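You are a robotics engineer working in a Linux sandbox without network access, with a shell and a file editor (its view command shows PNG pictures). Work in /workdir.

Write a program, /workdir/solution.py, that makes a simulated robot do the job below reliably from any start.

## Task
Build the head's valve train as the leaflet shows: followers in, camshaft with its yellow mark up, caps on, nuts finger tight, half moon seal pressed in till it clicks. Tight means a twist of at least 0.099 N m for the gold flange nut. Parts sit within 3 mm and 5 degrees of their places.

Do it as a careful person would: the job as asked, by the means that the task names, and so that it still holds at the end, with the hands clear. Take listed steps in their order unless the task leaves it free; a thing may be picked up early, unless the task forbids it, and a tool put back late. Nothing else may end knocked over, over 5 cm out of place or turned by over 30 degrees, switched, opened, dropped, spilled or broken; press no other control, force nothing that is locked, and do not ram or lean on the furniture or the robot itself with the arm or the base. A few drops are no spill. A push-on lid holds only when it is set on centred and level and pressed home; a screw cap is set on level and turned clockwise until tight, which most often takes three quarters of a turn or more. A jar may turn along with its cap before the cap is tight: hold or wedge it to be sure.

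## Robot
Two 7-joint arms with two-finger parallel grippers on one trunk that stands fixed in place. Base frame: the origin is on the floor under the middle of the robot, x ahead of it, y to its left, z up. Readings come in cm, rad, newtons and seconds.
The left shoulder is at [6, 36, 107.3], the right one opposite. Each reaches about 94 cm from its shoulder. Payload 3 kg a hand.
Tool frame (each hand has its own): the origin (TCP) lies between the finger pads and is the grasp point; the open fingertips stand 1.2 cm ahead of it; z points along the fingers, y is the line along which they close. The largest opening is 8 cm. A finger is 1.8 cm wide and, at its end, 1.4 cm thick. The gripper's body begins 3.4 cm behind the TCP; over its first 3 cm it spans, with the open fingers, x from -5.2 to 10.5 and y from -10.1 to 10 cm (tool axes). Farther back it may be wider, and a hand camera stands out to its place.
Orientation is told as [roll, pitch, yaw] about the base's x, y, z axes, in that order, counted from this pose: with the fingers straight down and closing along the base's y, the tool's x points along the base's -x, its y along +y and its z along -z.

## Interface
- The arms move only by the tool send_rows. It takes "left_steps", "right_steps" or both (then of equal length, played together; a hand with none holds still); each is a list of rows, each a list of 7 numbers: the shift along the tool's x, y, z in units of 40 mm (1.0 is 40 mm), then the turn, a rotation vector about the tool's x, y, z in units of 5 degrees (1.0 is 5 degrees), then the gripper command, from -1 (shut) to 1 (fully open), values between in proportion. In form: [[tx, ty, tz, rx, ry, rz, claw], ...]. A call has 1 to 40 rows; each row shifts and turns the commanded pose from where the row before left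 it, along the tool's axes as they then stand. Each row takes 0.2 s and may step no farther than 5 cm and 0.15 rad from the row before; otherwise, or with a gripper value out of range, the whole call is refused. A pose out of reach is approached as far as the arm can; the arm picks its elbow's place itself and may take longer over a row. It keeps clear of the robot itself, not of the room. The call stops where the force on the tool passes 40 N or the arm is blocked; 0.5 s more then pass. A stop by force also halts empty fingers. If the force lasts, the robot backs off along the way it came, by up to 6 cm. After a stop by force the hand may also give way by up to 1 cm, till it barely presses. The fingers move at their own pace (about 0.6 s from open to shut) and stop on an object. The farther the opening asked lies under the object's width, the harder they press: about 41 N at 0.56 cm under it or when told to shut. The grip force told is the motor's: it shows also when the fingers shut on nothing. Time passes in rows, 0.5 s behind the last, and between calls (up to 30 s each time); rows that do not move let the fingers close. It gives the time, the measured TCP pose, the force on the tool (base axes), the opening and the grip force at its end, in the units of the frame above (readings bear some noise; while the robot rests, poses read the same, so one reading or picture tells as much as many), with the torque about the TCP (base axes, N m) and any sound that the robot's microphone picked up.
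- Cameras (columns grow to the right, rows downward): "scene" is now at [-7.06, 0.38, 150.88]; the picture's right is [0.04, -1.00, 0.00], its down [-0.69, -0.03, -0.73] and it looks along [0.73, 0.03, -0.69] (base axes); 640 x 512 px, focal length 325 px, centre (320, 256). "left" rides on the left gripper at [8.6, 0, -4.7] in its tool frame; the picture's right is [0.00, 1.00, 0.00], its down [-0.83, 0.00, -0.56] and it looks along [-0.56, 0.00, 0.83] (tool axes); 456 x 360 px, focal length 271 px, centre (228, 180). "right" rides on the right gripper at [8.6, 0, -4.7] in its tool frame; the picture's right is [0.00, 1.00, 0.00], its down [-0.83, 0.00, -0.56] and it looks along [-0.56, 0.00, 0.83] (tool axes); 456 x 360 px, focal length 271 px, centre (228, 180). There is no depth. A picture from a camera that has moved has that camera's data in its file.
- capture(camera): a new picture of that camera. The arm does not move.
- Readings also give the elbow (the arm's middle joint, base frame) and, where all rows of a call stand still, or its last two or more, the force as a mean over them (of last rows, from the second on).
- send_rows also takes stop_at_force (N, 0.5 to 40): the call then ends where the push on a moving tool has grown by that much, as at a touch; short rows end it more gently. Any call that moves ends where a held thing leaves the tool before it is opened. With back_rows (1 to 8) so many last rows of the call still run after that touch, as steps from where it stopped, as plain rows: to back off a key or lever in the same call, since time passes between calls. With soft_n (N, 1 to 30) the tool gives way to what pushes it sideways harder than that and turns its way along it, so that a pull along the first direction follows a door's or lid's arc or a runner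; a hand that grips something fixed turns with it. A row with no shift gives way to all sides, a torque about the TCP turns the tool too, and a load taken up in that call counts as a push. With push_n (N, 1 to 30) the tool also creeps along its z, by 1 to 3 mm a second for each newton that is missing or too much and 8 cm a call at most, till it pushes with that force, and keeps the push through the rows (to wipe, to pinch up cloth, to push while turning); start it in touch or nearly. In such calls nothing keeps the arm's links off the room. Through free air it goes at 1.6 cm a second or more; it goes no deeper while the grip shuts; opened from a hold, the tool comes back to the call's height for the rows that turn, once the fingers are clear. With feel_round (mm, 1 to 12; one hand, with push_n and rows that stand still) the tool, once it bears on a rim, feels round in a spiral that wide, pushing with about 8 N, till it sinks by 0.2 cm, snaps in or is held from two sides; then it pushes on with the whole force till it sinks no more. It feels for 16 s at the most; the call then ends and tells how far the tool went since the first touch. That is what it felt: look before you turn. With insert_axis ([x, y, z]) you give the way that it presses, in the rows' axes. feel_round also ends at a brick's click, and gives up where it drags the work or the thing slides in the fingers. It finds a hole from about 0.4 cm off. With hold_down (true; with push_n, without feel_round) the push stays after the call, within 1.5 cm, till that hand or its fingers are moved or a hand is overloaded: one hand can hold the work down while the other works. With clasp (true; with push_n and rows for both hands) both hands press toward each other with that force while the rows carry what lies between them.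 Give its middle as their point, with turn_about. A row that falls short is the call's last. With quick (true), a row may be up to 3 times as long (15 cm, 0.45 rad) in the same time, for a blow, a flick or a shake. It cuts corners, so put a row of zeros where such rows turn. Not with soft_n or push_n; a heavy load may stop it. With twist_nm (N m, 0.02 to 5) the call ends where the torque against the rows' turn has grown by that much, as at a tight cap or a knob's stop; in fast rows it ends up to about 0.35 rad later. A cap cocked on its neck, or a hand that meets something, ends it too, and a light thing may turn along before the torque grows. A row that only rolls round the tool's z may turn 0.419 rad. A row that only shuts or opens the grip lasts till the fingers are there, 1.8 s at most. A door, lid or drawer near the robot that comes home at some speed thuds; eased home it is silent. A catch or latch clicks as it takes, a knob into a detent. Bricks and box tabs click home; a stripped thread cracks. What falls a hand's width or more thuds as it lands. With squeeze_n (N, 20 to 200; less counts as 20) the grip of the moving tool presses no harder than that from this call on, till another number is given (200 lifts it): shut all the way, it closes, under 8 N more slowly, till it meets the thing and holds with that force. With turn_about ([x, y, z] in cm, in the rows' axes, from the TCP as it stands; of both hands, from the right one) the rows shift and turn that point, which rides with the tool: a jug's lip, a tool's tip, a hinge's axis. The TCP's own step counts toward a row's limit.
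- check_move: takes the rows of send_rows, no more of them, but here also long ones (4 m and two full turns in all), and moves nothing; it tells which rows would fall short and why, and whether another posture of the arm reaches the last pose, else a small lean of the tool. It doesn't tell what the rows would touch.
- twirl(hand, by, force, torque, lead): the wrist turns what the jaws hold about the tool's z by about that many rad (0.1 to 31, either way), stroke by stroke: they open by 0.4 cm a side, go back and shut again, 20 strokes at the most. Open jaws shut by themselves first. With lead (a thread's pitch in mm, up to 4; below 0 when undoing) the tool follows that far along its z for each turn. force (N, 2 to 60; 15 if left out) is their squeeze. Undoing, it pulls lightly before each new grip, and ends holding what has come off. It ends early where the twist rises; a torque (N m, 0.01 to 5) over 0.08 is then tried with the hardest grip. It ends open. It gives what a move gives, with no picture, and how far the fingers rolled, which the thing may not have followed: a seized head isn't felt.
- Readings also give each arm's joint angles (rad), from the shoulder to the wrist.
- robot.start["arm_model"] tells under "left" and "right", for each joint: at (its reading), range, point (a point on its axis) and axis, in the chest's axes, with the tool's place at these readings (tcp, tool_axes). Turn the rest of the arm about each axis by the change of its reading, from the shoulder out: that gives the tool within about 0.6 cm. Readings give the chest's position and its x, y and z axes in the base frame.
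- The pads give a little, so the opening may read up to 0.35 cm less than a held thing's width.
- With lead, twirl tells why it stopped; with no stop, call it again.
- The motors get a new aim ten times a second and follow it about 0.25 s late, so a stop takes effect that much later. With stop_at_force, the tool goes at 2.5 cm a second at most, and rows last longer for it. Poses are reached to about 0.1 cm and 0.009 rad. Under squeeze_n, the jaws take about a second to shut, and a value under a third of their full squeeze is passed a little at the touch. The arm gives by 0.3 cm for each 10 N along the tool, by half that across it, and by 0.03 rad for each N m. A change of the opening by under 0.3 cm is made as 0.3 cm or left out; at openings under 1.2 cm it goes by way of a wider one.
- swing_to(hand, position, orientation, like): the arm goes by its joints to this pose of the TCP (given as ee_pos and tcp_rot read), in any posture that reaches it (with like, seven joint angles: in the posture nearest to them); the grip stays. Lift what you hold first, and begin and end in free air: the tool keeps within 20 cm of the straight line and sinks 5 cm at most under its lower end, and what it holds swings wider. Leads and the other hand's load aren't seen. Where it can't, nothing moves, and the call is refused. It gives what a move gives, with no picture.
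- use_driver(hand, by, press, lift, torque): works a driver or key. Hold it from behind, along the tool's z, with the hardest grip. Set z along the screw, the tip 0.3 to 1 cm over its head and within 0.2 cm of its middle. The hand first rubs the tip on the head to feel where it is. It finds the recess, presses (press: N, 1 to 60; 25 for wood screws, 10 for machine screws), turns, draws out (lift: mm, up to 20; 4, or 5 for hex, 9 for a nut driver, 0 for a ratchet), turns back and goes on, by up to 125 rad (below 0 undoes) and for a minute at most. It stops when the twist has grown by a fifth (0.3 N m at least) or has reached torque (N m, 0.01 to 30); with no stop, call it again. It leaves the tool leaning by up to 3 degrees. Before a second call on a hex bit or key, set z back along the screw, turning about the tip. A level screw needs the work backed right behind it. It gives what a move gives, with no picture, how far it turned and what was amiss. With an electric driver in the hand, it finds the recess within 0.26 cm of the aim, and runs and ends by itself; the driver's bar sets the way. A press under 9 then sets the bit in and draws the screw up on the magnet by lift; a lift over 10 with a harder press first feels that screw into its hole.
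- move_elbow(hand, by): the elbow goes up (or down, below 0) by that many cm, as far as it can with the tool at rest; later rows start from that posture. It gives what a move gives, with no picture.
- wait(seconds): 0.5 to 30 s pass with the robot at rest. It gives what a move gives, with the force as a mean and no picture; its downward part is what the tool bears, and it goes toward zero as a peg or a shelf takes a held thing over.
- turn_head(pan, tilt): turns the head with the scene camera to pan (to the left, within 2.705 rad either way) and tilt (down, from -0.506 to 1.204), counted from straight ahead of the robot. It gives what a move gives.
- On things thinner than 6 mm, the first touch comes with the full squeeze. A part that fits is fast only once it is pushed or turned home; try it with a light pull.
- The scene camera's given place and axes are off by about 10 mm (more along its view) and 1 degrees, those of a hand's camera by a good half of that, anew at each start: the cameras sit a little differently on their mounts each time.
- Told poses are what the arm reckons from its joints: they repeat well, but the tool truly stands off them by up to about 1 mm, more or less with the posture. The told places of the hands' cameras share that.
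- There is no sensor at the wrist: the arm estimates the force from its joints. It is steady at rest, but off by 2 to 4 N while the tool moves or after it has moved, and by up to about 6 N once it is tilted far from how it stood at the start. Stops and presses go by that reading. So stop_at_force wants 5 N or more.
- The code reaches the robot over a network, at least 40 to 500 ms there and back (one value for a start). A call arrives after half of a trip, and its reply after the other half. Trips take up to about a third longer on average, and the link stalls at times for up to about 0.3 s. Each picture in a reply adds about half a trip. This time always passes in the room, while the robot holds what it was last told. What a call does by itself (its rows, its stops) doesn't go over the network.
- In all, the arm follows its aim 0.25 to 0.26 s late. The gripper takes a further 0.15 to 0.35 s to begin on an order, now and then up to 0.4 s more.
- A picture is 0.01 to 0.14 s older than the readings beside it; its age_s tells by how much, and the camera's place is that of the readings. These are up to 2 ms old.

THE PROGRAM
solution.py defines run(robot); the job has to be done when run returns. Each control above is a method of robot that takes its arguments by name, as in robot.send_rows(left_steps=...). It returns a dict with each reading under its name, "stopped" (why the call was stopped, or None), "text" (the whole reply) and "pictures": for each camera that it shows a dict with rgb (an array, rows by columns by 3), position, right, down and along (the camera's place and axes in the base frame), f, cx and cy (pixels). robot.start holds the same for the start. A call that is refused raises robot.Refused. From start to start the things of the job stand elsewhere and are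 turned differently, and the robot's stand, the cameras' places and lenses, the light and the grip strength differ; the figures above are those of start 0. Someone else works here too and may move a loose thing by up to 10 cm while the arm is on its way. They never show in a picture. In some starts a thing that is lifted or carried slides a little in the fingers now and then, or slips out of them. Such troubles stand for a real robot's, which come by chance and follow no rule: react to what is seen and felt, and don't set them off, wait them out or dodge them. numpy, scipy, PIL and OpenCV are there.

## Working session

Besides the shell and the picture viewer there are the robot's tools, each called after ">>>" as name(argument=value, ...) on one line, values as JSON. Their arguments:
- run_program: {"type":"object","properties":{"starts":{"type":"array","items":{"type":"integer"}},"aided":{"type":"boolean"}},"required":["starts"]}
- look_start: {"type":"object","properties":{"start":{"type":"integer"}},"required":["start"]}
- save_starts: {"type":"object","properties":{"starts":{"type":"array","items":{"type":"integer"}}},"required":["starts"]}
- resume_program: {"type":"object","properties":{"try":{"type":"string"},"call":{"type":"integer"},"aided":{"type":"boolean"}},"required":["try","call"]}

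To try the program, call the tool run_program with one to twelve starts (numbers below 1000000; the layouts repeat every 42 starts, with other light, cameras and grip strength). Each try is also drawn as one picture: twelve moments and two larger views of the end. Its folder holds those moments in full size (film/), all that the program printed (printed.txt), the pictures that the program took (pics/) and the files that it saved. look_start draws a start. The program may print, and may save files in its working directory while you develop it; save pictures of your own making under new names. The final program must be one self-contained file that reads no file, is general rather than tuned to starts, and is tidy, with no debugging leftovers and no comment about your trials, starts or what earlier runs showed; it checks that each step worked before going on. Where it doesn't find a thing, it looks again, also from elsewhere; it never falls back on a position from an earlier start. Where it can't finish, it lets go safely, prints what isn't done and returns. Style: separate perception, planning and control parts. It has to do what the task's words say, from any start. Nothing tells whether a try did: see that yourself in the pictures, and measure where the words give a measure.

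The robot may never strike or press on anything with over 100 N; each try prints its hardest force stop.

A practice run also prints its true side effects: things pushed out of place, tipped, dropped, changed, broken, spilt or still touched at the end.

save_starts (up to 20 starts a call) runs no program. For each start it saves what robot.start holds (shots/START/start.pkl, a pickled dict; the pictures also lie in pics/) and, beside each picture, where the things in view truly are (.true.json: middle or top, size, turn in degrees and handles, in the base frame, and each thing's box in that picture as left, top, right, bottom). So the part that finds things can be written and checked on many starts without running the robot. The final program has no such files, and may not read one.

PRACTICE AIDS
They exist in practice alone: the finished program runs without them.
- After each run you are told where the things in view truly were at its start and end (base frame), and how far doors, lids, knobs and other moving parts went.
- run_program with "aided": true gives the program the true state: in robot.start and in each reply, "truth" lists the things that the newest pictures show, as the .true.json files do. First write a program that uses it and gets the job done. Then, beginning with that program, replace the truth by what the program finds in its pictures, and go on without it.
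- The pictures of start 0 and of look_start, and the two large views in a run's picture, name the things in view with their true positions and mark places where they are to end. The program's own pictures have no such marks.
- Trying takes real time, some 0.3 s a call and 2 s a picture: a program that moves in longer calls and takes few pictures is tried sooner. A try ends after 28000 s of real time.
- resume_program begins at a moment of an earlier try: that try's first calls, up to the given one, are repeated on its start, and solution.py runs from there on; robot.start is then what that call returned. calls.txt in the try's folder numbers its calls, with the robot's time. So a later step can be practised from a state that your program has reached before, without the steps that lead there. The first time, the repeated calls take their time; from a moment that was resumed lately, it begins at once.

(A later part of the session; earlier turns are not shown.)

```bash
cd /workdir; cat dev/src/c_perception.py dev/src/d_finding.py
```

```text
# ============================================================================
# Perception: the hand cameras, the head's place and the parts' poses
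# ============================================================================

class View:
    """A hand camera's picture, with the poses of the tool and the camera and the fingers' gap."""

    def __init__(self, picture, tool, mount, gap):
        self.rgb = picture["rgb"].astype(np.float32)
        self.focal = picture["f"]
        self.middle = np.array([picture["cx"], picture["cy"]]) - 0.5
        self.tool, self.mount, self.gap = tool, mount, gap
        self.edges = edge_field(self.rgb)

    @property
    def eye(self):
        return (self.tool @ self.mount)[:3, 3]

    def project(self, points, mount=None):
        local = apply(inverse(self.tool @ (self.mount if mount is None else mount)), points)
        return self.middle + self.focal * local[..., :2] / np.maximum(local[..., 2:], 1e-3)

    def shows(self, points, margin=2):
        """Which points are in the picture and not behind the fingers."""
        pixels = self.project(points)
        shown = np.all((pixels >= margin) & (pixels < np.array(self.rgb.shape[1::-1]) - margin), -1)
        eye = self.mount[:3, 3]
        sights = apply(inverse(self.tool), points) - eye
        for face in (1.0, -1.0):
            share = (face - eye[0]) / np.minimum(sights[..., 0], -1e-3)
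            _, y, z = np.moveaxis(eye + share[..., None] * sights, -1, 0)
            shown &= (share > 1) | (z > 1.35) | (np.abs(y) < self.gap / 2 - 0.05)
        return shown

    def sights(self, pixels):
        """The directions in which pixels look."""
        local = np.concatenate([(pixels - self.middle) / self.focal, np.ones_like(pixels[..., :1])], -1)
        return local @ (self.tool @ self.mount)[:3, :3].T / np.linalg.norm(local, axis=-1, keepdims=True)

    def colours(self, points):
        return sample(self.rgb, self.project(points))

    def plan(self, centre, radius, scale):
        """The level plane round a point as seen from above: colours, points, and which are in view."""
        steps = np.arange(-round(radius * scale), round(radius * scale) + 1) / scale
        points = centre + np.stack([*np.meshgrid(steps, steps), np.zeros((len(steps),) * 2)], -1)
        return self.colours(points), points, self.shows(points)


def sample(image, pixels):
    if image.ndim == 3:
        return np.stack([sample(image[..., channel], pixels) for channel in range(3)], -1)
    return map_coordinates(image, [pixels[..., 1], pixels[..., 0]], order=1, mode="nearest")


def edge_field(rgb):
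    """Gradients as complex numbers that point to the brighter side: about 1 on a clear edge, 0 beside it."""
    smooth = cv2.GaussianBlur(rgb, (0, 0), 0.8)
    slopes = (cv2.Scharr(smooth, -1, 1, 0) + 1j * cv2.Scharr(smooth, -1, 0, 1)) / 32
    slope = np.take_along_axis(slopes, np.abs(slopes).argmax(2)[..., None], 2)[..., 0]
    strength = np.abs(slope).astype(np.float32)
    grain = 0.3 + 1.5 * np.percentile(strength[strength > 0], 30)
    return slope / (cv2.dilate(strength, np.ones((5, 5), np.uint8)) + grain)


def visible_rows(part, view):
    return part.shape.seen_from(apply(inverse(part.pose), view.eye))


def edge_profiles(part, view, offsets):
    """The part's visible edge points, their normals in the picture, and the evidence along these."""
    rows = visible_rows(part, view)
    rows = rows[view.shows(apply(part.pose, rows[:, 0]))]
    points = apply(part.pose, rows[:, 0])
    pixels = view.project(points)
    along, darker = ((view.project(apply(part.pose, rows[:, 0] + 0.01 * rows[:, k])) - pixels) @ [1, 1j] for k in (1, 3))
    normals = 1j * along / np.abs(along)
    sides = -np.sign((darker * normals.conj()).real) * rows[:, 3].any(1)
    spots = (pixels @ [1, 1j])[:, None] + offsets * normals[:, None]
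    slopes = sample(view.edges, np.stack([spots.real, spots.imag], -1)) * normals.conj()[:, None]
    evidence = np.maximum(slopes.real ** 2 - 3 * slopes.imag ** 2, 0) * (slopes.real * sides[:, None] >= 0)
    return points, np.c_[normals.real, normals.imag], evidence, 1.0 + np.abs(sides)


def agreement(part, view):
    """The share of the part's edges that the picture bears out; edges of every direction must show."""
    _, normals, evidence, weights = edge_profiles(part, view, np.array([-0.7, 0, 0.7]))
    if len(weights) < 20 + len(visible_rows(part, view)) * (0.15 if part.kind is CAMSHAFT else 0.3):
        return 0.0
    directions = np.c_[cos(np.arange(0, 180, 22.5)), sin(np.arange(0, 180, 22.5))]
    groups = weights * (directions @ normals.T) ** 8
    return np.exp(np.mean(np.log(0.01 + groups @ evidence.max(1) / (groups.sum(1) + 1e-6))))


def moved(pose, pivot, motion):
    """The pose after a motion of (shift, rotation vector) about a point."""
    return shift(*pivot + motion[:3]) @ spin(*motion[3:]) @ shift(*-pivot) @ pose


def align(part, views, freedoms):
    """Fits a part to the pictures; each freedom is a motion as large as the doubt about it."""
    freedoms = np.array(freedoms, float)
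    offsets = np.arange(-24, 24.1, 0.5)
    trials = np.random.default_rng(0).uniform(-1, 1, (2500, len(freedoms)))
    for width in (1, 0.5, 0.25, 0.1, 0.04):
        votes = np.zeros(len(trials))
        for view in views:
            points, normals, evidence, weights = edge_profiles(part, view, offsets)
            if len(points) == 0:
                continue
            steps = [view.project(apply(moved(np.eye(4), part.centre, 0.01 * motion), points)) for motion in freedoms]
            gains = 100 * width * np.sum((np.array(steps) - view.project(points)) * normals, 2)
            blur = np.sqrt(np.mean(gains ** 2) * len(freedoms)) / len(trials) ** (1 / len(freedoms))
            evidence = gaussian_filter1d(evidence, 0.5 + 2 * blur, axis=1)
            cells = np.clip(np.round(2 * (trials @ gains - offsets[0])).astype(int), 0, len(offsets) - 1)
            votes += evidence[np.arange(len(points)), cells] @ weights
        best = trials[np.argsort(votes)[-1 if width > 0.2 else -8:]].mean(0)
        part = part.at(moved(part.pose, part.centre, width * best @ freedoms))
    return part


def peaks(scores, apart, floor, count):
    """Row and column of the highest local maxima."""
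    highest = cv2.dilate(scores, np.ones((2 * apart + 1,) * 2, np.uint8))
    cells = np.argwhere((scores >= highest) & (scores > floor))
    return cells[np.argsort(-scores[tuple(cells.T)])[:count]]


def bolt_holes_near(view, centre, radius):
    """Points of a level plane that look like one of the head's bolt holes, the best first."""
    scale = 10
    colours, points, shown = view.plan(centre, radius, scale)
    distance = np.hypot(*np.mgrid[-8:9, -8:9]) / scale
    template = np.clip((distance - BOLT_HOLE_RADIUS) * 6 + 0.5, 0, 1).astype(np.float32)
    scores = np.pad(cv2.matchTemplate(np.log(colours.mean(2) + 10), template, cv2.TM_CCOEFF_NORMED), 8) * shown
    return points[tuple(peaks(scores, 8, 0.65, 40).T)]


def find_head(view):
    """A first pose of the head from the pattern of its bolt holes, or None."""
    best, most = None, 6
    pattern = BOLT_HOLES[:, 0] + 1j * BOLT_HOLES[:, 1]
    for depth in (24, 27, 30, 33, 37):
        below = view.eye - [0, 0, depth]
        spots = (bolt_holes_near(view, below, 0.9 * depth) - below) @ [1, 1j, 0]
        for (a, b), row in itertools.product(itertools.permutations(spots, 2), range(4)):
            factor = (b - a) / (pattern[row + 4] - pattern[row])
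            if not 0.85 < abs(factor) < 1.15 or factor.real < 0:
                continue
            gaps = np.abs((a + factor * (pattern - pattern[row]))[:, None] - spots)
            met = gaps.min(1) < 0.9
            if met.sum() > most:
                factor, middle = np.polyfit(pattern[met], spots[gaps.argmin(1)[met]], 1)
                place = view.eye + np.array([middle.real, middle.imag, -depth]) / abs(factor)
                best = shift(*place) @ spin(z=np.angle(factor, deg=True)) @ shift(z=-BOLT_HOLES[0, 2])
                most = met.sum()
    return best


def bolt_hole_pixel(view, near, doubt):
    """The pixel of the middle of the bolt hole near a point, or None if no round hole shows there."""
    grey = view.rgb.mean(2)
    outward = np.c_[arc(1, count=32), np.zeros(32)]
    circle = np.c_[outward[:, :2], np.ones(32)]
    radii = np.linspace(0.2, 0.8, 25)
    for centre in bolt_holes_near(view, near, doubt + 1)[:3]:
        for _ in range(4):
            spokes = sample(grey, view.project(centre + radii[:, None] * outward[:, None]))
            rise = np.maximum(np.diff(np.sqrt(spokes + 5)), 0) ** 2
            rim = rise @ (radii[1:] + radii[:-1]) / 2 / (rise.sum(1) + 1e-6)
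            fit = np.linalg.lstsq(circle, rim, rcond=None)[0]
            centre = centre + [fit[0], fit[1], 0]
        dark = spokes[:, -1].min() > 1.3 * spokes[:, 0].mean()
        if dark and np.std(rim - circle @ fit) < 0.045 and abs(fit[2] - BOLT_HOLE_RADIUS) < 0.09:
            return view.project(centre)
    return None


class Calibration:
    """Fits the head's pose and the camera's place on the hand to the bolt holes in several views."""

    PRIOR = np.array([5, 5, 5, 10, 0.7, 0.7, 0.7, 0.7, 0.7, 0.7])
    WOBBLE = np.array([0.03, 0.03, 0.03, 0.06, 0.06, 0.06])

    def __init__(self):
        self.head, self.mount = np.eye(4), CAMERA_MOUNT
        self.middle, self.prior = np.zeros(10), self.PRIOR.copy()
        self.sightings = []
        self.misfit = np.inf

    def add(self, view):
        view.mount = self.mount
        doubt = 3.0 if len(self.sightings) < 3 else 1.0
        pixels = [bolt_hole_pixel(view, hole, doubt) for hole in apply(self.head, BOLT_HOLES)]
        seen = [k for k, pixel in enumerate(pixels) if pixel is not None]
        if len(seen) >= 3:
            self.sightings.append((view, BOLT_HOLES[seen], np.array([pixels[k] for k in seen])))
            self.solve()

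    def fix_height(self, height):
        """Takes in the head's height as a touch has told it."""
        self.middle[2], self.prior[2] = height, 0.02
        self.solve()

    @staticmethod
    def poses(values):
        return shift(*values[:3]) @ spin(z=values[3]), CAMERA_MOUNT @ shift(*values[4:7]) @ spin(*values[7:10])

    def misses(self, values):
        head, mount = self.poses(values)
        return np.concatenate([
            (view.project(apply(head, holes), mount @ shift(*wobble[:3]) @ spin(*wobble[3:])) - pixels).ravel()
            for (view, holes, pixels), wobble in zip(self.sightings, values[10:].reshape(-1, 6))])

    def solve(self):
        spread = np.r_[self.prior, np.tile(self.WOBBLE, len(self.sightings))]
        middle = np.r_[self.middle, np.zeros(6 * len(self.sightings))]
        fit = least_squares(lambda v: np.r_[self.misses(v) / 0.2, (v - middle) / spread], middle, loss="soft_l1")
        self.head, self.mount = self.poses(fit.x)
        self.misfit = np.median(np.abs(self.misses(fit.x)))


def loose_freedoms(sideways, height, turn):
    return np.eye(6)[[0, 1, 2, 5]] * np.array([sideways, sideways, height, turn])[:, None]


def sighted_freedoms(part, view, sideways, height):
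    """The doubt about a resting part that was seen in one picture: most along the line of sight."""
    freedoms = loose_freedoms(sideways, height, 10)
    sight = view.eye - part.centre
    freedoms[2, :3] = sight * height / sight[2]
    return freedoms[:3] if part.kind is FOLLOWER and abs(part.pose[2, 2]) > 0.99 else freedoms


TILT_FREEDOMS = np.diag([0.25, 0.25, 0.35, 16, 16, 16 / 3])


def held_freedoms(tool, sink, turn):
    """The doubt about a held part: it may sink between the pads and turn between them."""
    across, none = tool[:3, 1], np.zeros(3)
    return np.array([[0, 0, sink, 0, 0, 0], np.r_[0.15 * across, none], np.r_[none, turn * across]])


def wooden(colours):
    red, green, blue = np.moveaxis(colours + 4, -1, 0)
    return (red > 1.3 * blue) & (green > 0.6 * red) & (green < 0.92 * red) & (blue > 0.4 * green)


def golden(colours):
    red, green, blue = np.moveaxis(colours + 4, -1, 0)
    return (blue < 0.62 * green) & (green > 0.68 * red - 4) & (green < 1.05 * red)


def colour_fit(part, view):
    """From 0 to 1, how well the picture has the part's colours where the part would be."""
    def colours(points):
        return view.colours(apply(part.pose, points))

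    if part.cradled:
        ends = wooden(colours([[x, 0, -0.84] for x in (-2.05, 2.05)]))
        others = wooden(colours([[0, 0, 0], [0, -1.8, -1.75], [0, 1.8, -1.75], [-3.5, 0, -1.75], [3.5, 0, -1.75]]))
        return ends.any() and not others.any()
    inner = colours(part.shape.centre + 0.7 * (visible_rows(part, view)[:, 0] - part.shape.centre))
    if part.kind is FOLLOWER and part.upright:
        inner = colours(np.c_[arc(0.8), np.full(24, 2.6)])
    if part.kind is NUT:
        return golden(inner).mean() > 0.6
    usual = np.median(inner, 0)
    grey = usual.max() < 1.35 * usual.min() + 5
    return grey and (part.kind is not SEAL or usual.mean() < np.percentile(view.rgb, 85))


def likely_places(model, colours, scale):
    """Where in a picture from above the colours allow for such a part."""
    if model.kind is NUT:
        return cv2.blur(golden(colours).astype(np.float32), (scale, scale)) > 0.3
    if model.cradled:
        _, labels, stats, _ = cv2.connectedComponentsWithStats(wooden(colours).astype(np.uint8))
        small = (stats[:, 2:4].max(1) < 7 * scale) & (stats[:, 4] > 0.3 * scale ** 2)
        return cv2.distanceTransform((~small[labels]).astype(np.uint8), cv2.DIST_L2, 3) < 2.2 * scale
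    return True


def likeness(part, views):
    """How well some pictures show a part as it is thought to lie, from 0 to 1."""
    return np.mean([agreement(part, view) * colour_fit(part, view) for view in views])


def match_maps(model, yaws, view, centre, radius, scale):
    """For each yaw, how well a picture bears out a part that rests at each point round a centre."""
    part, size = model.resting(*centre), model.shape.radius
    level = np.percentile(apply(part.pose, visible_rows(part, view)[:, 0])[:, 2], 70)
    colours, _, shown = view.plan(np.r_[centre[:2], level], radius + size, scale)
    field = edge_field(colours) * shown
    half = int(size * scale * 1.3) + 3
    scores = np.zeros((len(yaws), *field.shape), np.float32)
    for score, yaw in zip(scores, yaws):
        part = model.resting(*centre, yaw)
        rows = visible_rows(part, view)
        spots, ahead, darker = (
            on_level(apply(part.pose, rows[:, 0] + 0.01 * step), view.eye, level) - (centre[0] + 1j * centre[1])
            for step in (0, rows[:, 1], rows[:, 3]))
        normals = 1j * (ahead - spots) / np.abs(ahead - spots)
        bright = -normals * np.sign(((darker - spots) * normals.conj()).real) * rows[:, 3].any(1)
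        cells = np.clip(np.round(np.c_[spots.imag, spots.real] * scale).astype(int) + half, 0, 2 * half)
        weights = 1 / np.sum((normals[:, None] * normals.conj()).real ** 8, 1)
        score += correlate(field ** 2, cells, weights * normals ** 2, half) + correlate(field, cells, weights * bright, half)
        score /= weights @ (1 + np.abs(bright))
    scores *= likely_places(model, colours, scale)
    return scores


def spot_parts(model, views, centre, radius, count, rises=None):
    """Where, round a point of a level surface, pictures show a part in the model's posture.

    With rises, the part may rest that much higher; the search is then finer, and its finds may lie close together.
    """
    scale = 9 if rises is None else 15
    rises, apart = ([0], scale) if rises is None else (rises, 2)
    span = model.kind.symmetry if abs(model.pose[2, 2]) > 0.99 else 360
    yaws = np.arange(0, span, min(15, np.degrees(0.24 / model.shape.radius)))
    half = round(radius * scale)
    scores = np.zeros((len(rises), len(yaws), 2 * half + 1, 2 * half + 1), np.float32)
    for view in views:
        maps = match_maps(model, yaws, view, centre, radius, scale)
        sight = model.resting(*centre).centre - view.eye
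        inner = slice(maps.shape[1] // 2 - half, maps.shape[1] // 2 + half + 1)
        for score, rise in zip(scores, rises):
            score += np.roll(maps, np.round(rise * scale * sight[:2] / sight[2]).astype(int), (2, 1))[:, inner, inner]
    steps = np.arange(-half, half + 1) / scale
    best = scores.max((0, 1)) * (np.hypot(*np.meshgrid(steps, steps)) < radius) / len(views)
    found = []
    for row, column in peaks(best, apart, 0.05, count):
        rise, yaw = np.unravel_index(scores[:, :, row, column].argmax(), scores.shape[:2])
        found.append(model.resting(*centre + [steps[column], steps[row], rises[rise]], yaws[yaw]))
    return found


def clearest(parts, views):
    return sorted(parts, key=lambda part: -likeness(part, views))


def sight_parts(kind, view, level, count):
    """The upright parts that one picture seems to show on a level surface, the clearest first."""
    sight = view.sights(view.middle - [0, view.focal * sin(8)])
    centre = view.eye + sight * (level - view.eye[2]) / sight[2]
    models = [Part(kind, np.eye(4), cradled) for cradled in {False, kind is SEAL}]
    found = [part for model in models for part in spot_parts(model, [view], centre, 18, count)]
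    return clearest([align(part, [view], sighted_freedoms(part, view, 0.3, 0.7)) for part in found], [view])


def identify(kind, views, point, possible):
    """The part, in any possible posture, that best explains some pictures of a place from all round; or None."""
    models = [Part(kind, spin(x=tilt)) for tilt in kind.tilts] + [Part(kind, np.eye(4), True)] * (kind is SEAL)
    found = []
    for model in models:
        in_head = point[2] - (model.centre[2] - model.foot) + np.array([-1.6, 0, 1.6])
        levels, rise = (in_head, 0.75) if point[2] > FLOOR_Z - 3 else (BENCH_Z + np.array([0.3, 1.2]), 0.45)
        guesses = [part for level in levels for part in spot_parts(
            model, views, np.r_[point[:2], level], 3.8, 36, np.arange(-rise, rise + 0.1, 0.15))]
        guesses = clearest(filter(possible, guesses), views)[:3]
        found += [align(part, views, loose_freedoms(0.2, 0.2, 6.4)) for part in guesses]
    found = clearest(filter(possible, found), views)[:4]
    tilted = [align(part, views, TILT_FREEDOMS) for part in found]
    return max(filter(possible, found + tilted), key=lambda part: likeness(part, views) / (1.1 if part in tilted else 1), default=None)


def changes(before, after, known, size):
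    """Pixels round which a picture differs from an earlier one from nearly the same pose, the plainest first.

    Where known parts are or were, a change counts for less. The size is that of the change sought, in pixels.
    """
    pixels = np.stack(np.meshgrid(*map(np.arange, after.rgb.shape[1::-1])), -1).astype(float)
    points = after.eye + 22 * after.sights(pixels)
    old, new = (np.log(cv2.GaussianBlur(rgb, (0, 0), 1.2) + 15) for rgb in (before.colours(points), after.rgb))
    new -= cv2.GaussianBlur(np.clip(new - old, -0.3, 0.3), (0, 0), 40)
    patch = np.ones((4, 4), np.uint8)
    excess = np.maximum(new - cv2.dilate(old, patch), cv2.erode(old, patch) - new).max(2)
    weights = (before.shows(points) & after.shows(points)).astype(np.float32)
    expected = np.zeros_like(weights)
    for part in known:
        for prism in part.shape.prisms:
            corners = np.clip(after.project(apply(part.pose, prism.corners)), -2000, 2000)
            cv2.fillConvexPoly(expected, cv2.convexHull(corners.astype(np.int32)), 1)
    weights *= 1 - 0.8 * cv2.dilate(expected, np.ones((9, 9), np.uint8))
    scores = cv2.GaussianBlur(weights * np.clip(excess / 0.12 - 0.3, 0, 1), (0, 0), size / 2)
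    return peaks(scores, round(size), 0.14, 3)[:, ::-1].astype(float)


def on_level(points, eye, level):
    """Where the lines from the eye through points meet a level plane, as x + iy."""
    return (eye + (points - eye) * ((level - eye[2]) / (points[:, 2:] - eye[2]))) @ [1, 1j, 0]


def correlate(field, cells, values, half):
    kernel = np.zeros((2 * half + 1,) * 2, complex)
    np.add.at(kernel, tuple(cells.T), values)
    return sum(cv2.filter2D(part(field).astype(np.float32), -1, part(kernel).astype(np.float32))
               for part in (np.real, np.imag))


def band_fit(lines, view, sides=(-0.85, 0, 0.85)):
    """For camshafts along lines of x, y, z, yaw and slope, how well a picture shows their bands, up to 1."""
    yaws, slopes = lines[:, 3:].T
    axes = np.c_[-sin(yaws) * cos(slopes), cos(yaws) * cos(slopes), sin(slopes)]
    across = np.cross(axes, view.eye - lines[:, :3])
    across /= np.linalg.norm(across, axis=1, keepdims=True)
    frames = np.stack([across, axes, np.cross(across, axes)], 1)
    tones = np.log(cv2.GaussianBlur(view.rgb.mean(2), (0, 0), 1.2) + 10)
    fits = []
    for side in sides:
        points = lines[:, None, :3] + np.c_[np.full(len(BANDS), side), BANDS[:, 0], np.sqrt(BANDS[:, 1] ** 2 - side ** 2)] @ frames
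        steps = np.diff(np.where(view.shows(points), sample(tones, view.project(points)), np.nan).reshape(-1, 3, 7))
        fits.append(np.nan_to_num(np.tanh(steps / 0.35) * [1, -1, 1, -1, 1, -1]).mean((1, 2)))
    return np.mean(fits, 0)


def spot_camshaft(views, near=None):
    """The camshaft, found by its bands near some pose or else anywhere in or before the head; or None."""
    def ranked(lines, *sides):
        return lines[np.argsort(-sum(band_fit(lines, view, *sides) for view in views))]

    random = np.random.default_rng(0)
    if near is None:
        lines = random.uniform((-28, -11, -10.7, -45, -12), (8, 11, -7.2, 45, 12), (120000, 5))
        lines[lines[:, 0] > -7.5, 2] += 9.5
        lines = ranked(lines, [0])
    else:
        lines = np.array([[*near[:3, 3], yaw_of(near), np.degrees(np.arcsin(near[2, 1]))]])
    for keep, doubt in ((300, 1.0), (60, 0.6), (20, 0.35), (8, 0.2), (8, 0.1)):
        lines = ranked(np.resize(lines[:keep], (6000, 5)) + doubt * random.normal(0, (0.6, 0.3, 0.8, 3, 4), (6000, 5)))
    line = lines[:10].mean(0)
    pose = shift(*line[:3]) @ spin(z=line[3]) @ spin(x=line[4])
    fits = np.array([band_fit(line[None], view)[0] for view in views])
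    shown = np.array([view.shows(apply(pose, [[0, y, radius] for y, radius in BANDS])).mean() for view in views])
    if fits[fits > 0.72 * shown].sum() < 0.8:
        return None
    return align(Part(CAMSHAFT, pose), views, np.diag([0.25, 0.25, 0.5, 2, 0, 1])[[0, 1, 2, 3, 5]])


def spot_rest(views, relief):
    """The pose that the camshaft has on its wooden rest, by the outline of the rest's plate; or None."""
    scale, evidence = 5, 0
    for view in views:
        colours, points, shown = view.plan(np.array([-15, 0, REST_Z + REST_PLATE]), 26, scale)
        warmth = np.log((colours[..., 0] + 4) / (colours[..., 2] + 4))
        wood = warmth > np.median(warmth[shown & (points[..., 0] > -20)]) + 0.36
        shown[shown] = ~relief.hides(points[shown], view.eye)
        evidence += shown * (2 * wood - 1).astype(np.float32)
    offsets = np.mgrid[-16 * scale:16 * scale + 1, -16 * scale:16 * scale + 1].T / scale
    best, most = None, 0.5 * np.prod(PLATE_SIZE) * scale ** 2
    for yaw in np.arange(-40, 40.1, 0.5):
        outside = np.max(np.abs(offsets @ spin(z=yaw)[:2, :2]) - np.divide(PLATE_SIZE, 2), -1)
        scores = cv2.filter2D(evidence, -1, np.clip(-2 * scale * outside, -1, 1) * (outside < 1), borderType=cv2.BORDER_CONSTANT)
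        if scores.max() > most:
            x, y, _ = points[np.unravel_index(scores.argmax(), scores.shape)]
            best, most = shift(x, y, REST_Z) @ spin(z=yaw) @ shift(y=-PLATE_MIDDLE), scores.max()
    return best


def mark_angle(pose, view):
    """By how much a camshaft is rolled about its y away from this pose, or None if its mark does not show."""
    angles = np.arange(-180.0, 180.0, 0.5)
    ring = np.c_[MARK_RADIUS * sin(angles), np.full(len(angles), SPROCKET_Y), MARK_RADIUS * cos(angles)]
    facing = (ring * [1, 0, 1]) @ apply(inverse(pose), view.eye) > 0
    colours = view.colours(apply(pose, ring))
    yellow = golden(colours) & (colours[:, 1] > 50) & facing & view.shows(apply(pose, ring))
    spread = np.mean(np.exp(1j * np.radians(angles[yellow]))) if yellow.sum() > 8 else 0
    return np.angle(spread, deg=True) if abs(spread) > 0.98 else None


def bare_spots(views, relief):
    """Rows of x, y, level and the room round it for the bare bench that the pictures show round the head."""
    scale = 4
    plans = [view.plan(np.array([0, 0, BENCH_Z]), 40, scale) for view in views]
    points = plans[0][1]
    by_head = (np.abs(points[..., 0]) < 20) & (np.abs(points[..., 1] - 7) < 22)
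    bare = np.zeros(points.shape[:2], bool)
    for view, (colours, _, shown) in zip(views, plans):
        tones = np.log(cv2.GaussianBlur(colours, (0, 0), 1) + 8)
        slope = np.hypot(cv2.Sobel(tones, -1, 1, 0), cv2.Sobel(tones, -1, 0, 1)).max(2) / 8 * scale
        smooth = shown & (slope < 0.3) & (points[..., 0] < 12) & ~wooden(colours)
        smooth[smooth] = ~relief.hides(points[smooth], view.eye)
        if np.sum(smooth & by_head) > 30 * scale ** 2:
            change = tones - np.median(tones[smooth & by_head], 0)
            bare |= smooth & (np.ptp(change, axis=2) < 0.1) & (np.abs(change.mean(2) + 0.1) < 0.6)
    room = cv2.distanceTransform(bare.astype(np.uint8), cv2.DIST_L2, 5) / scale
    return np.c_[points[room > 1.5], room[room > 1.5]]
```

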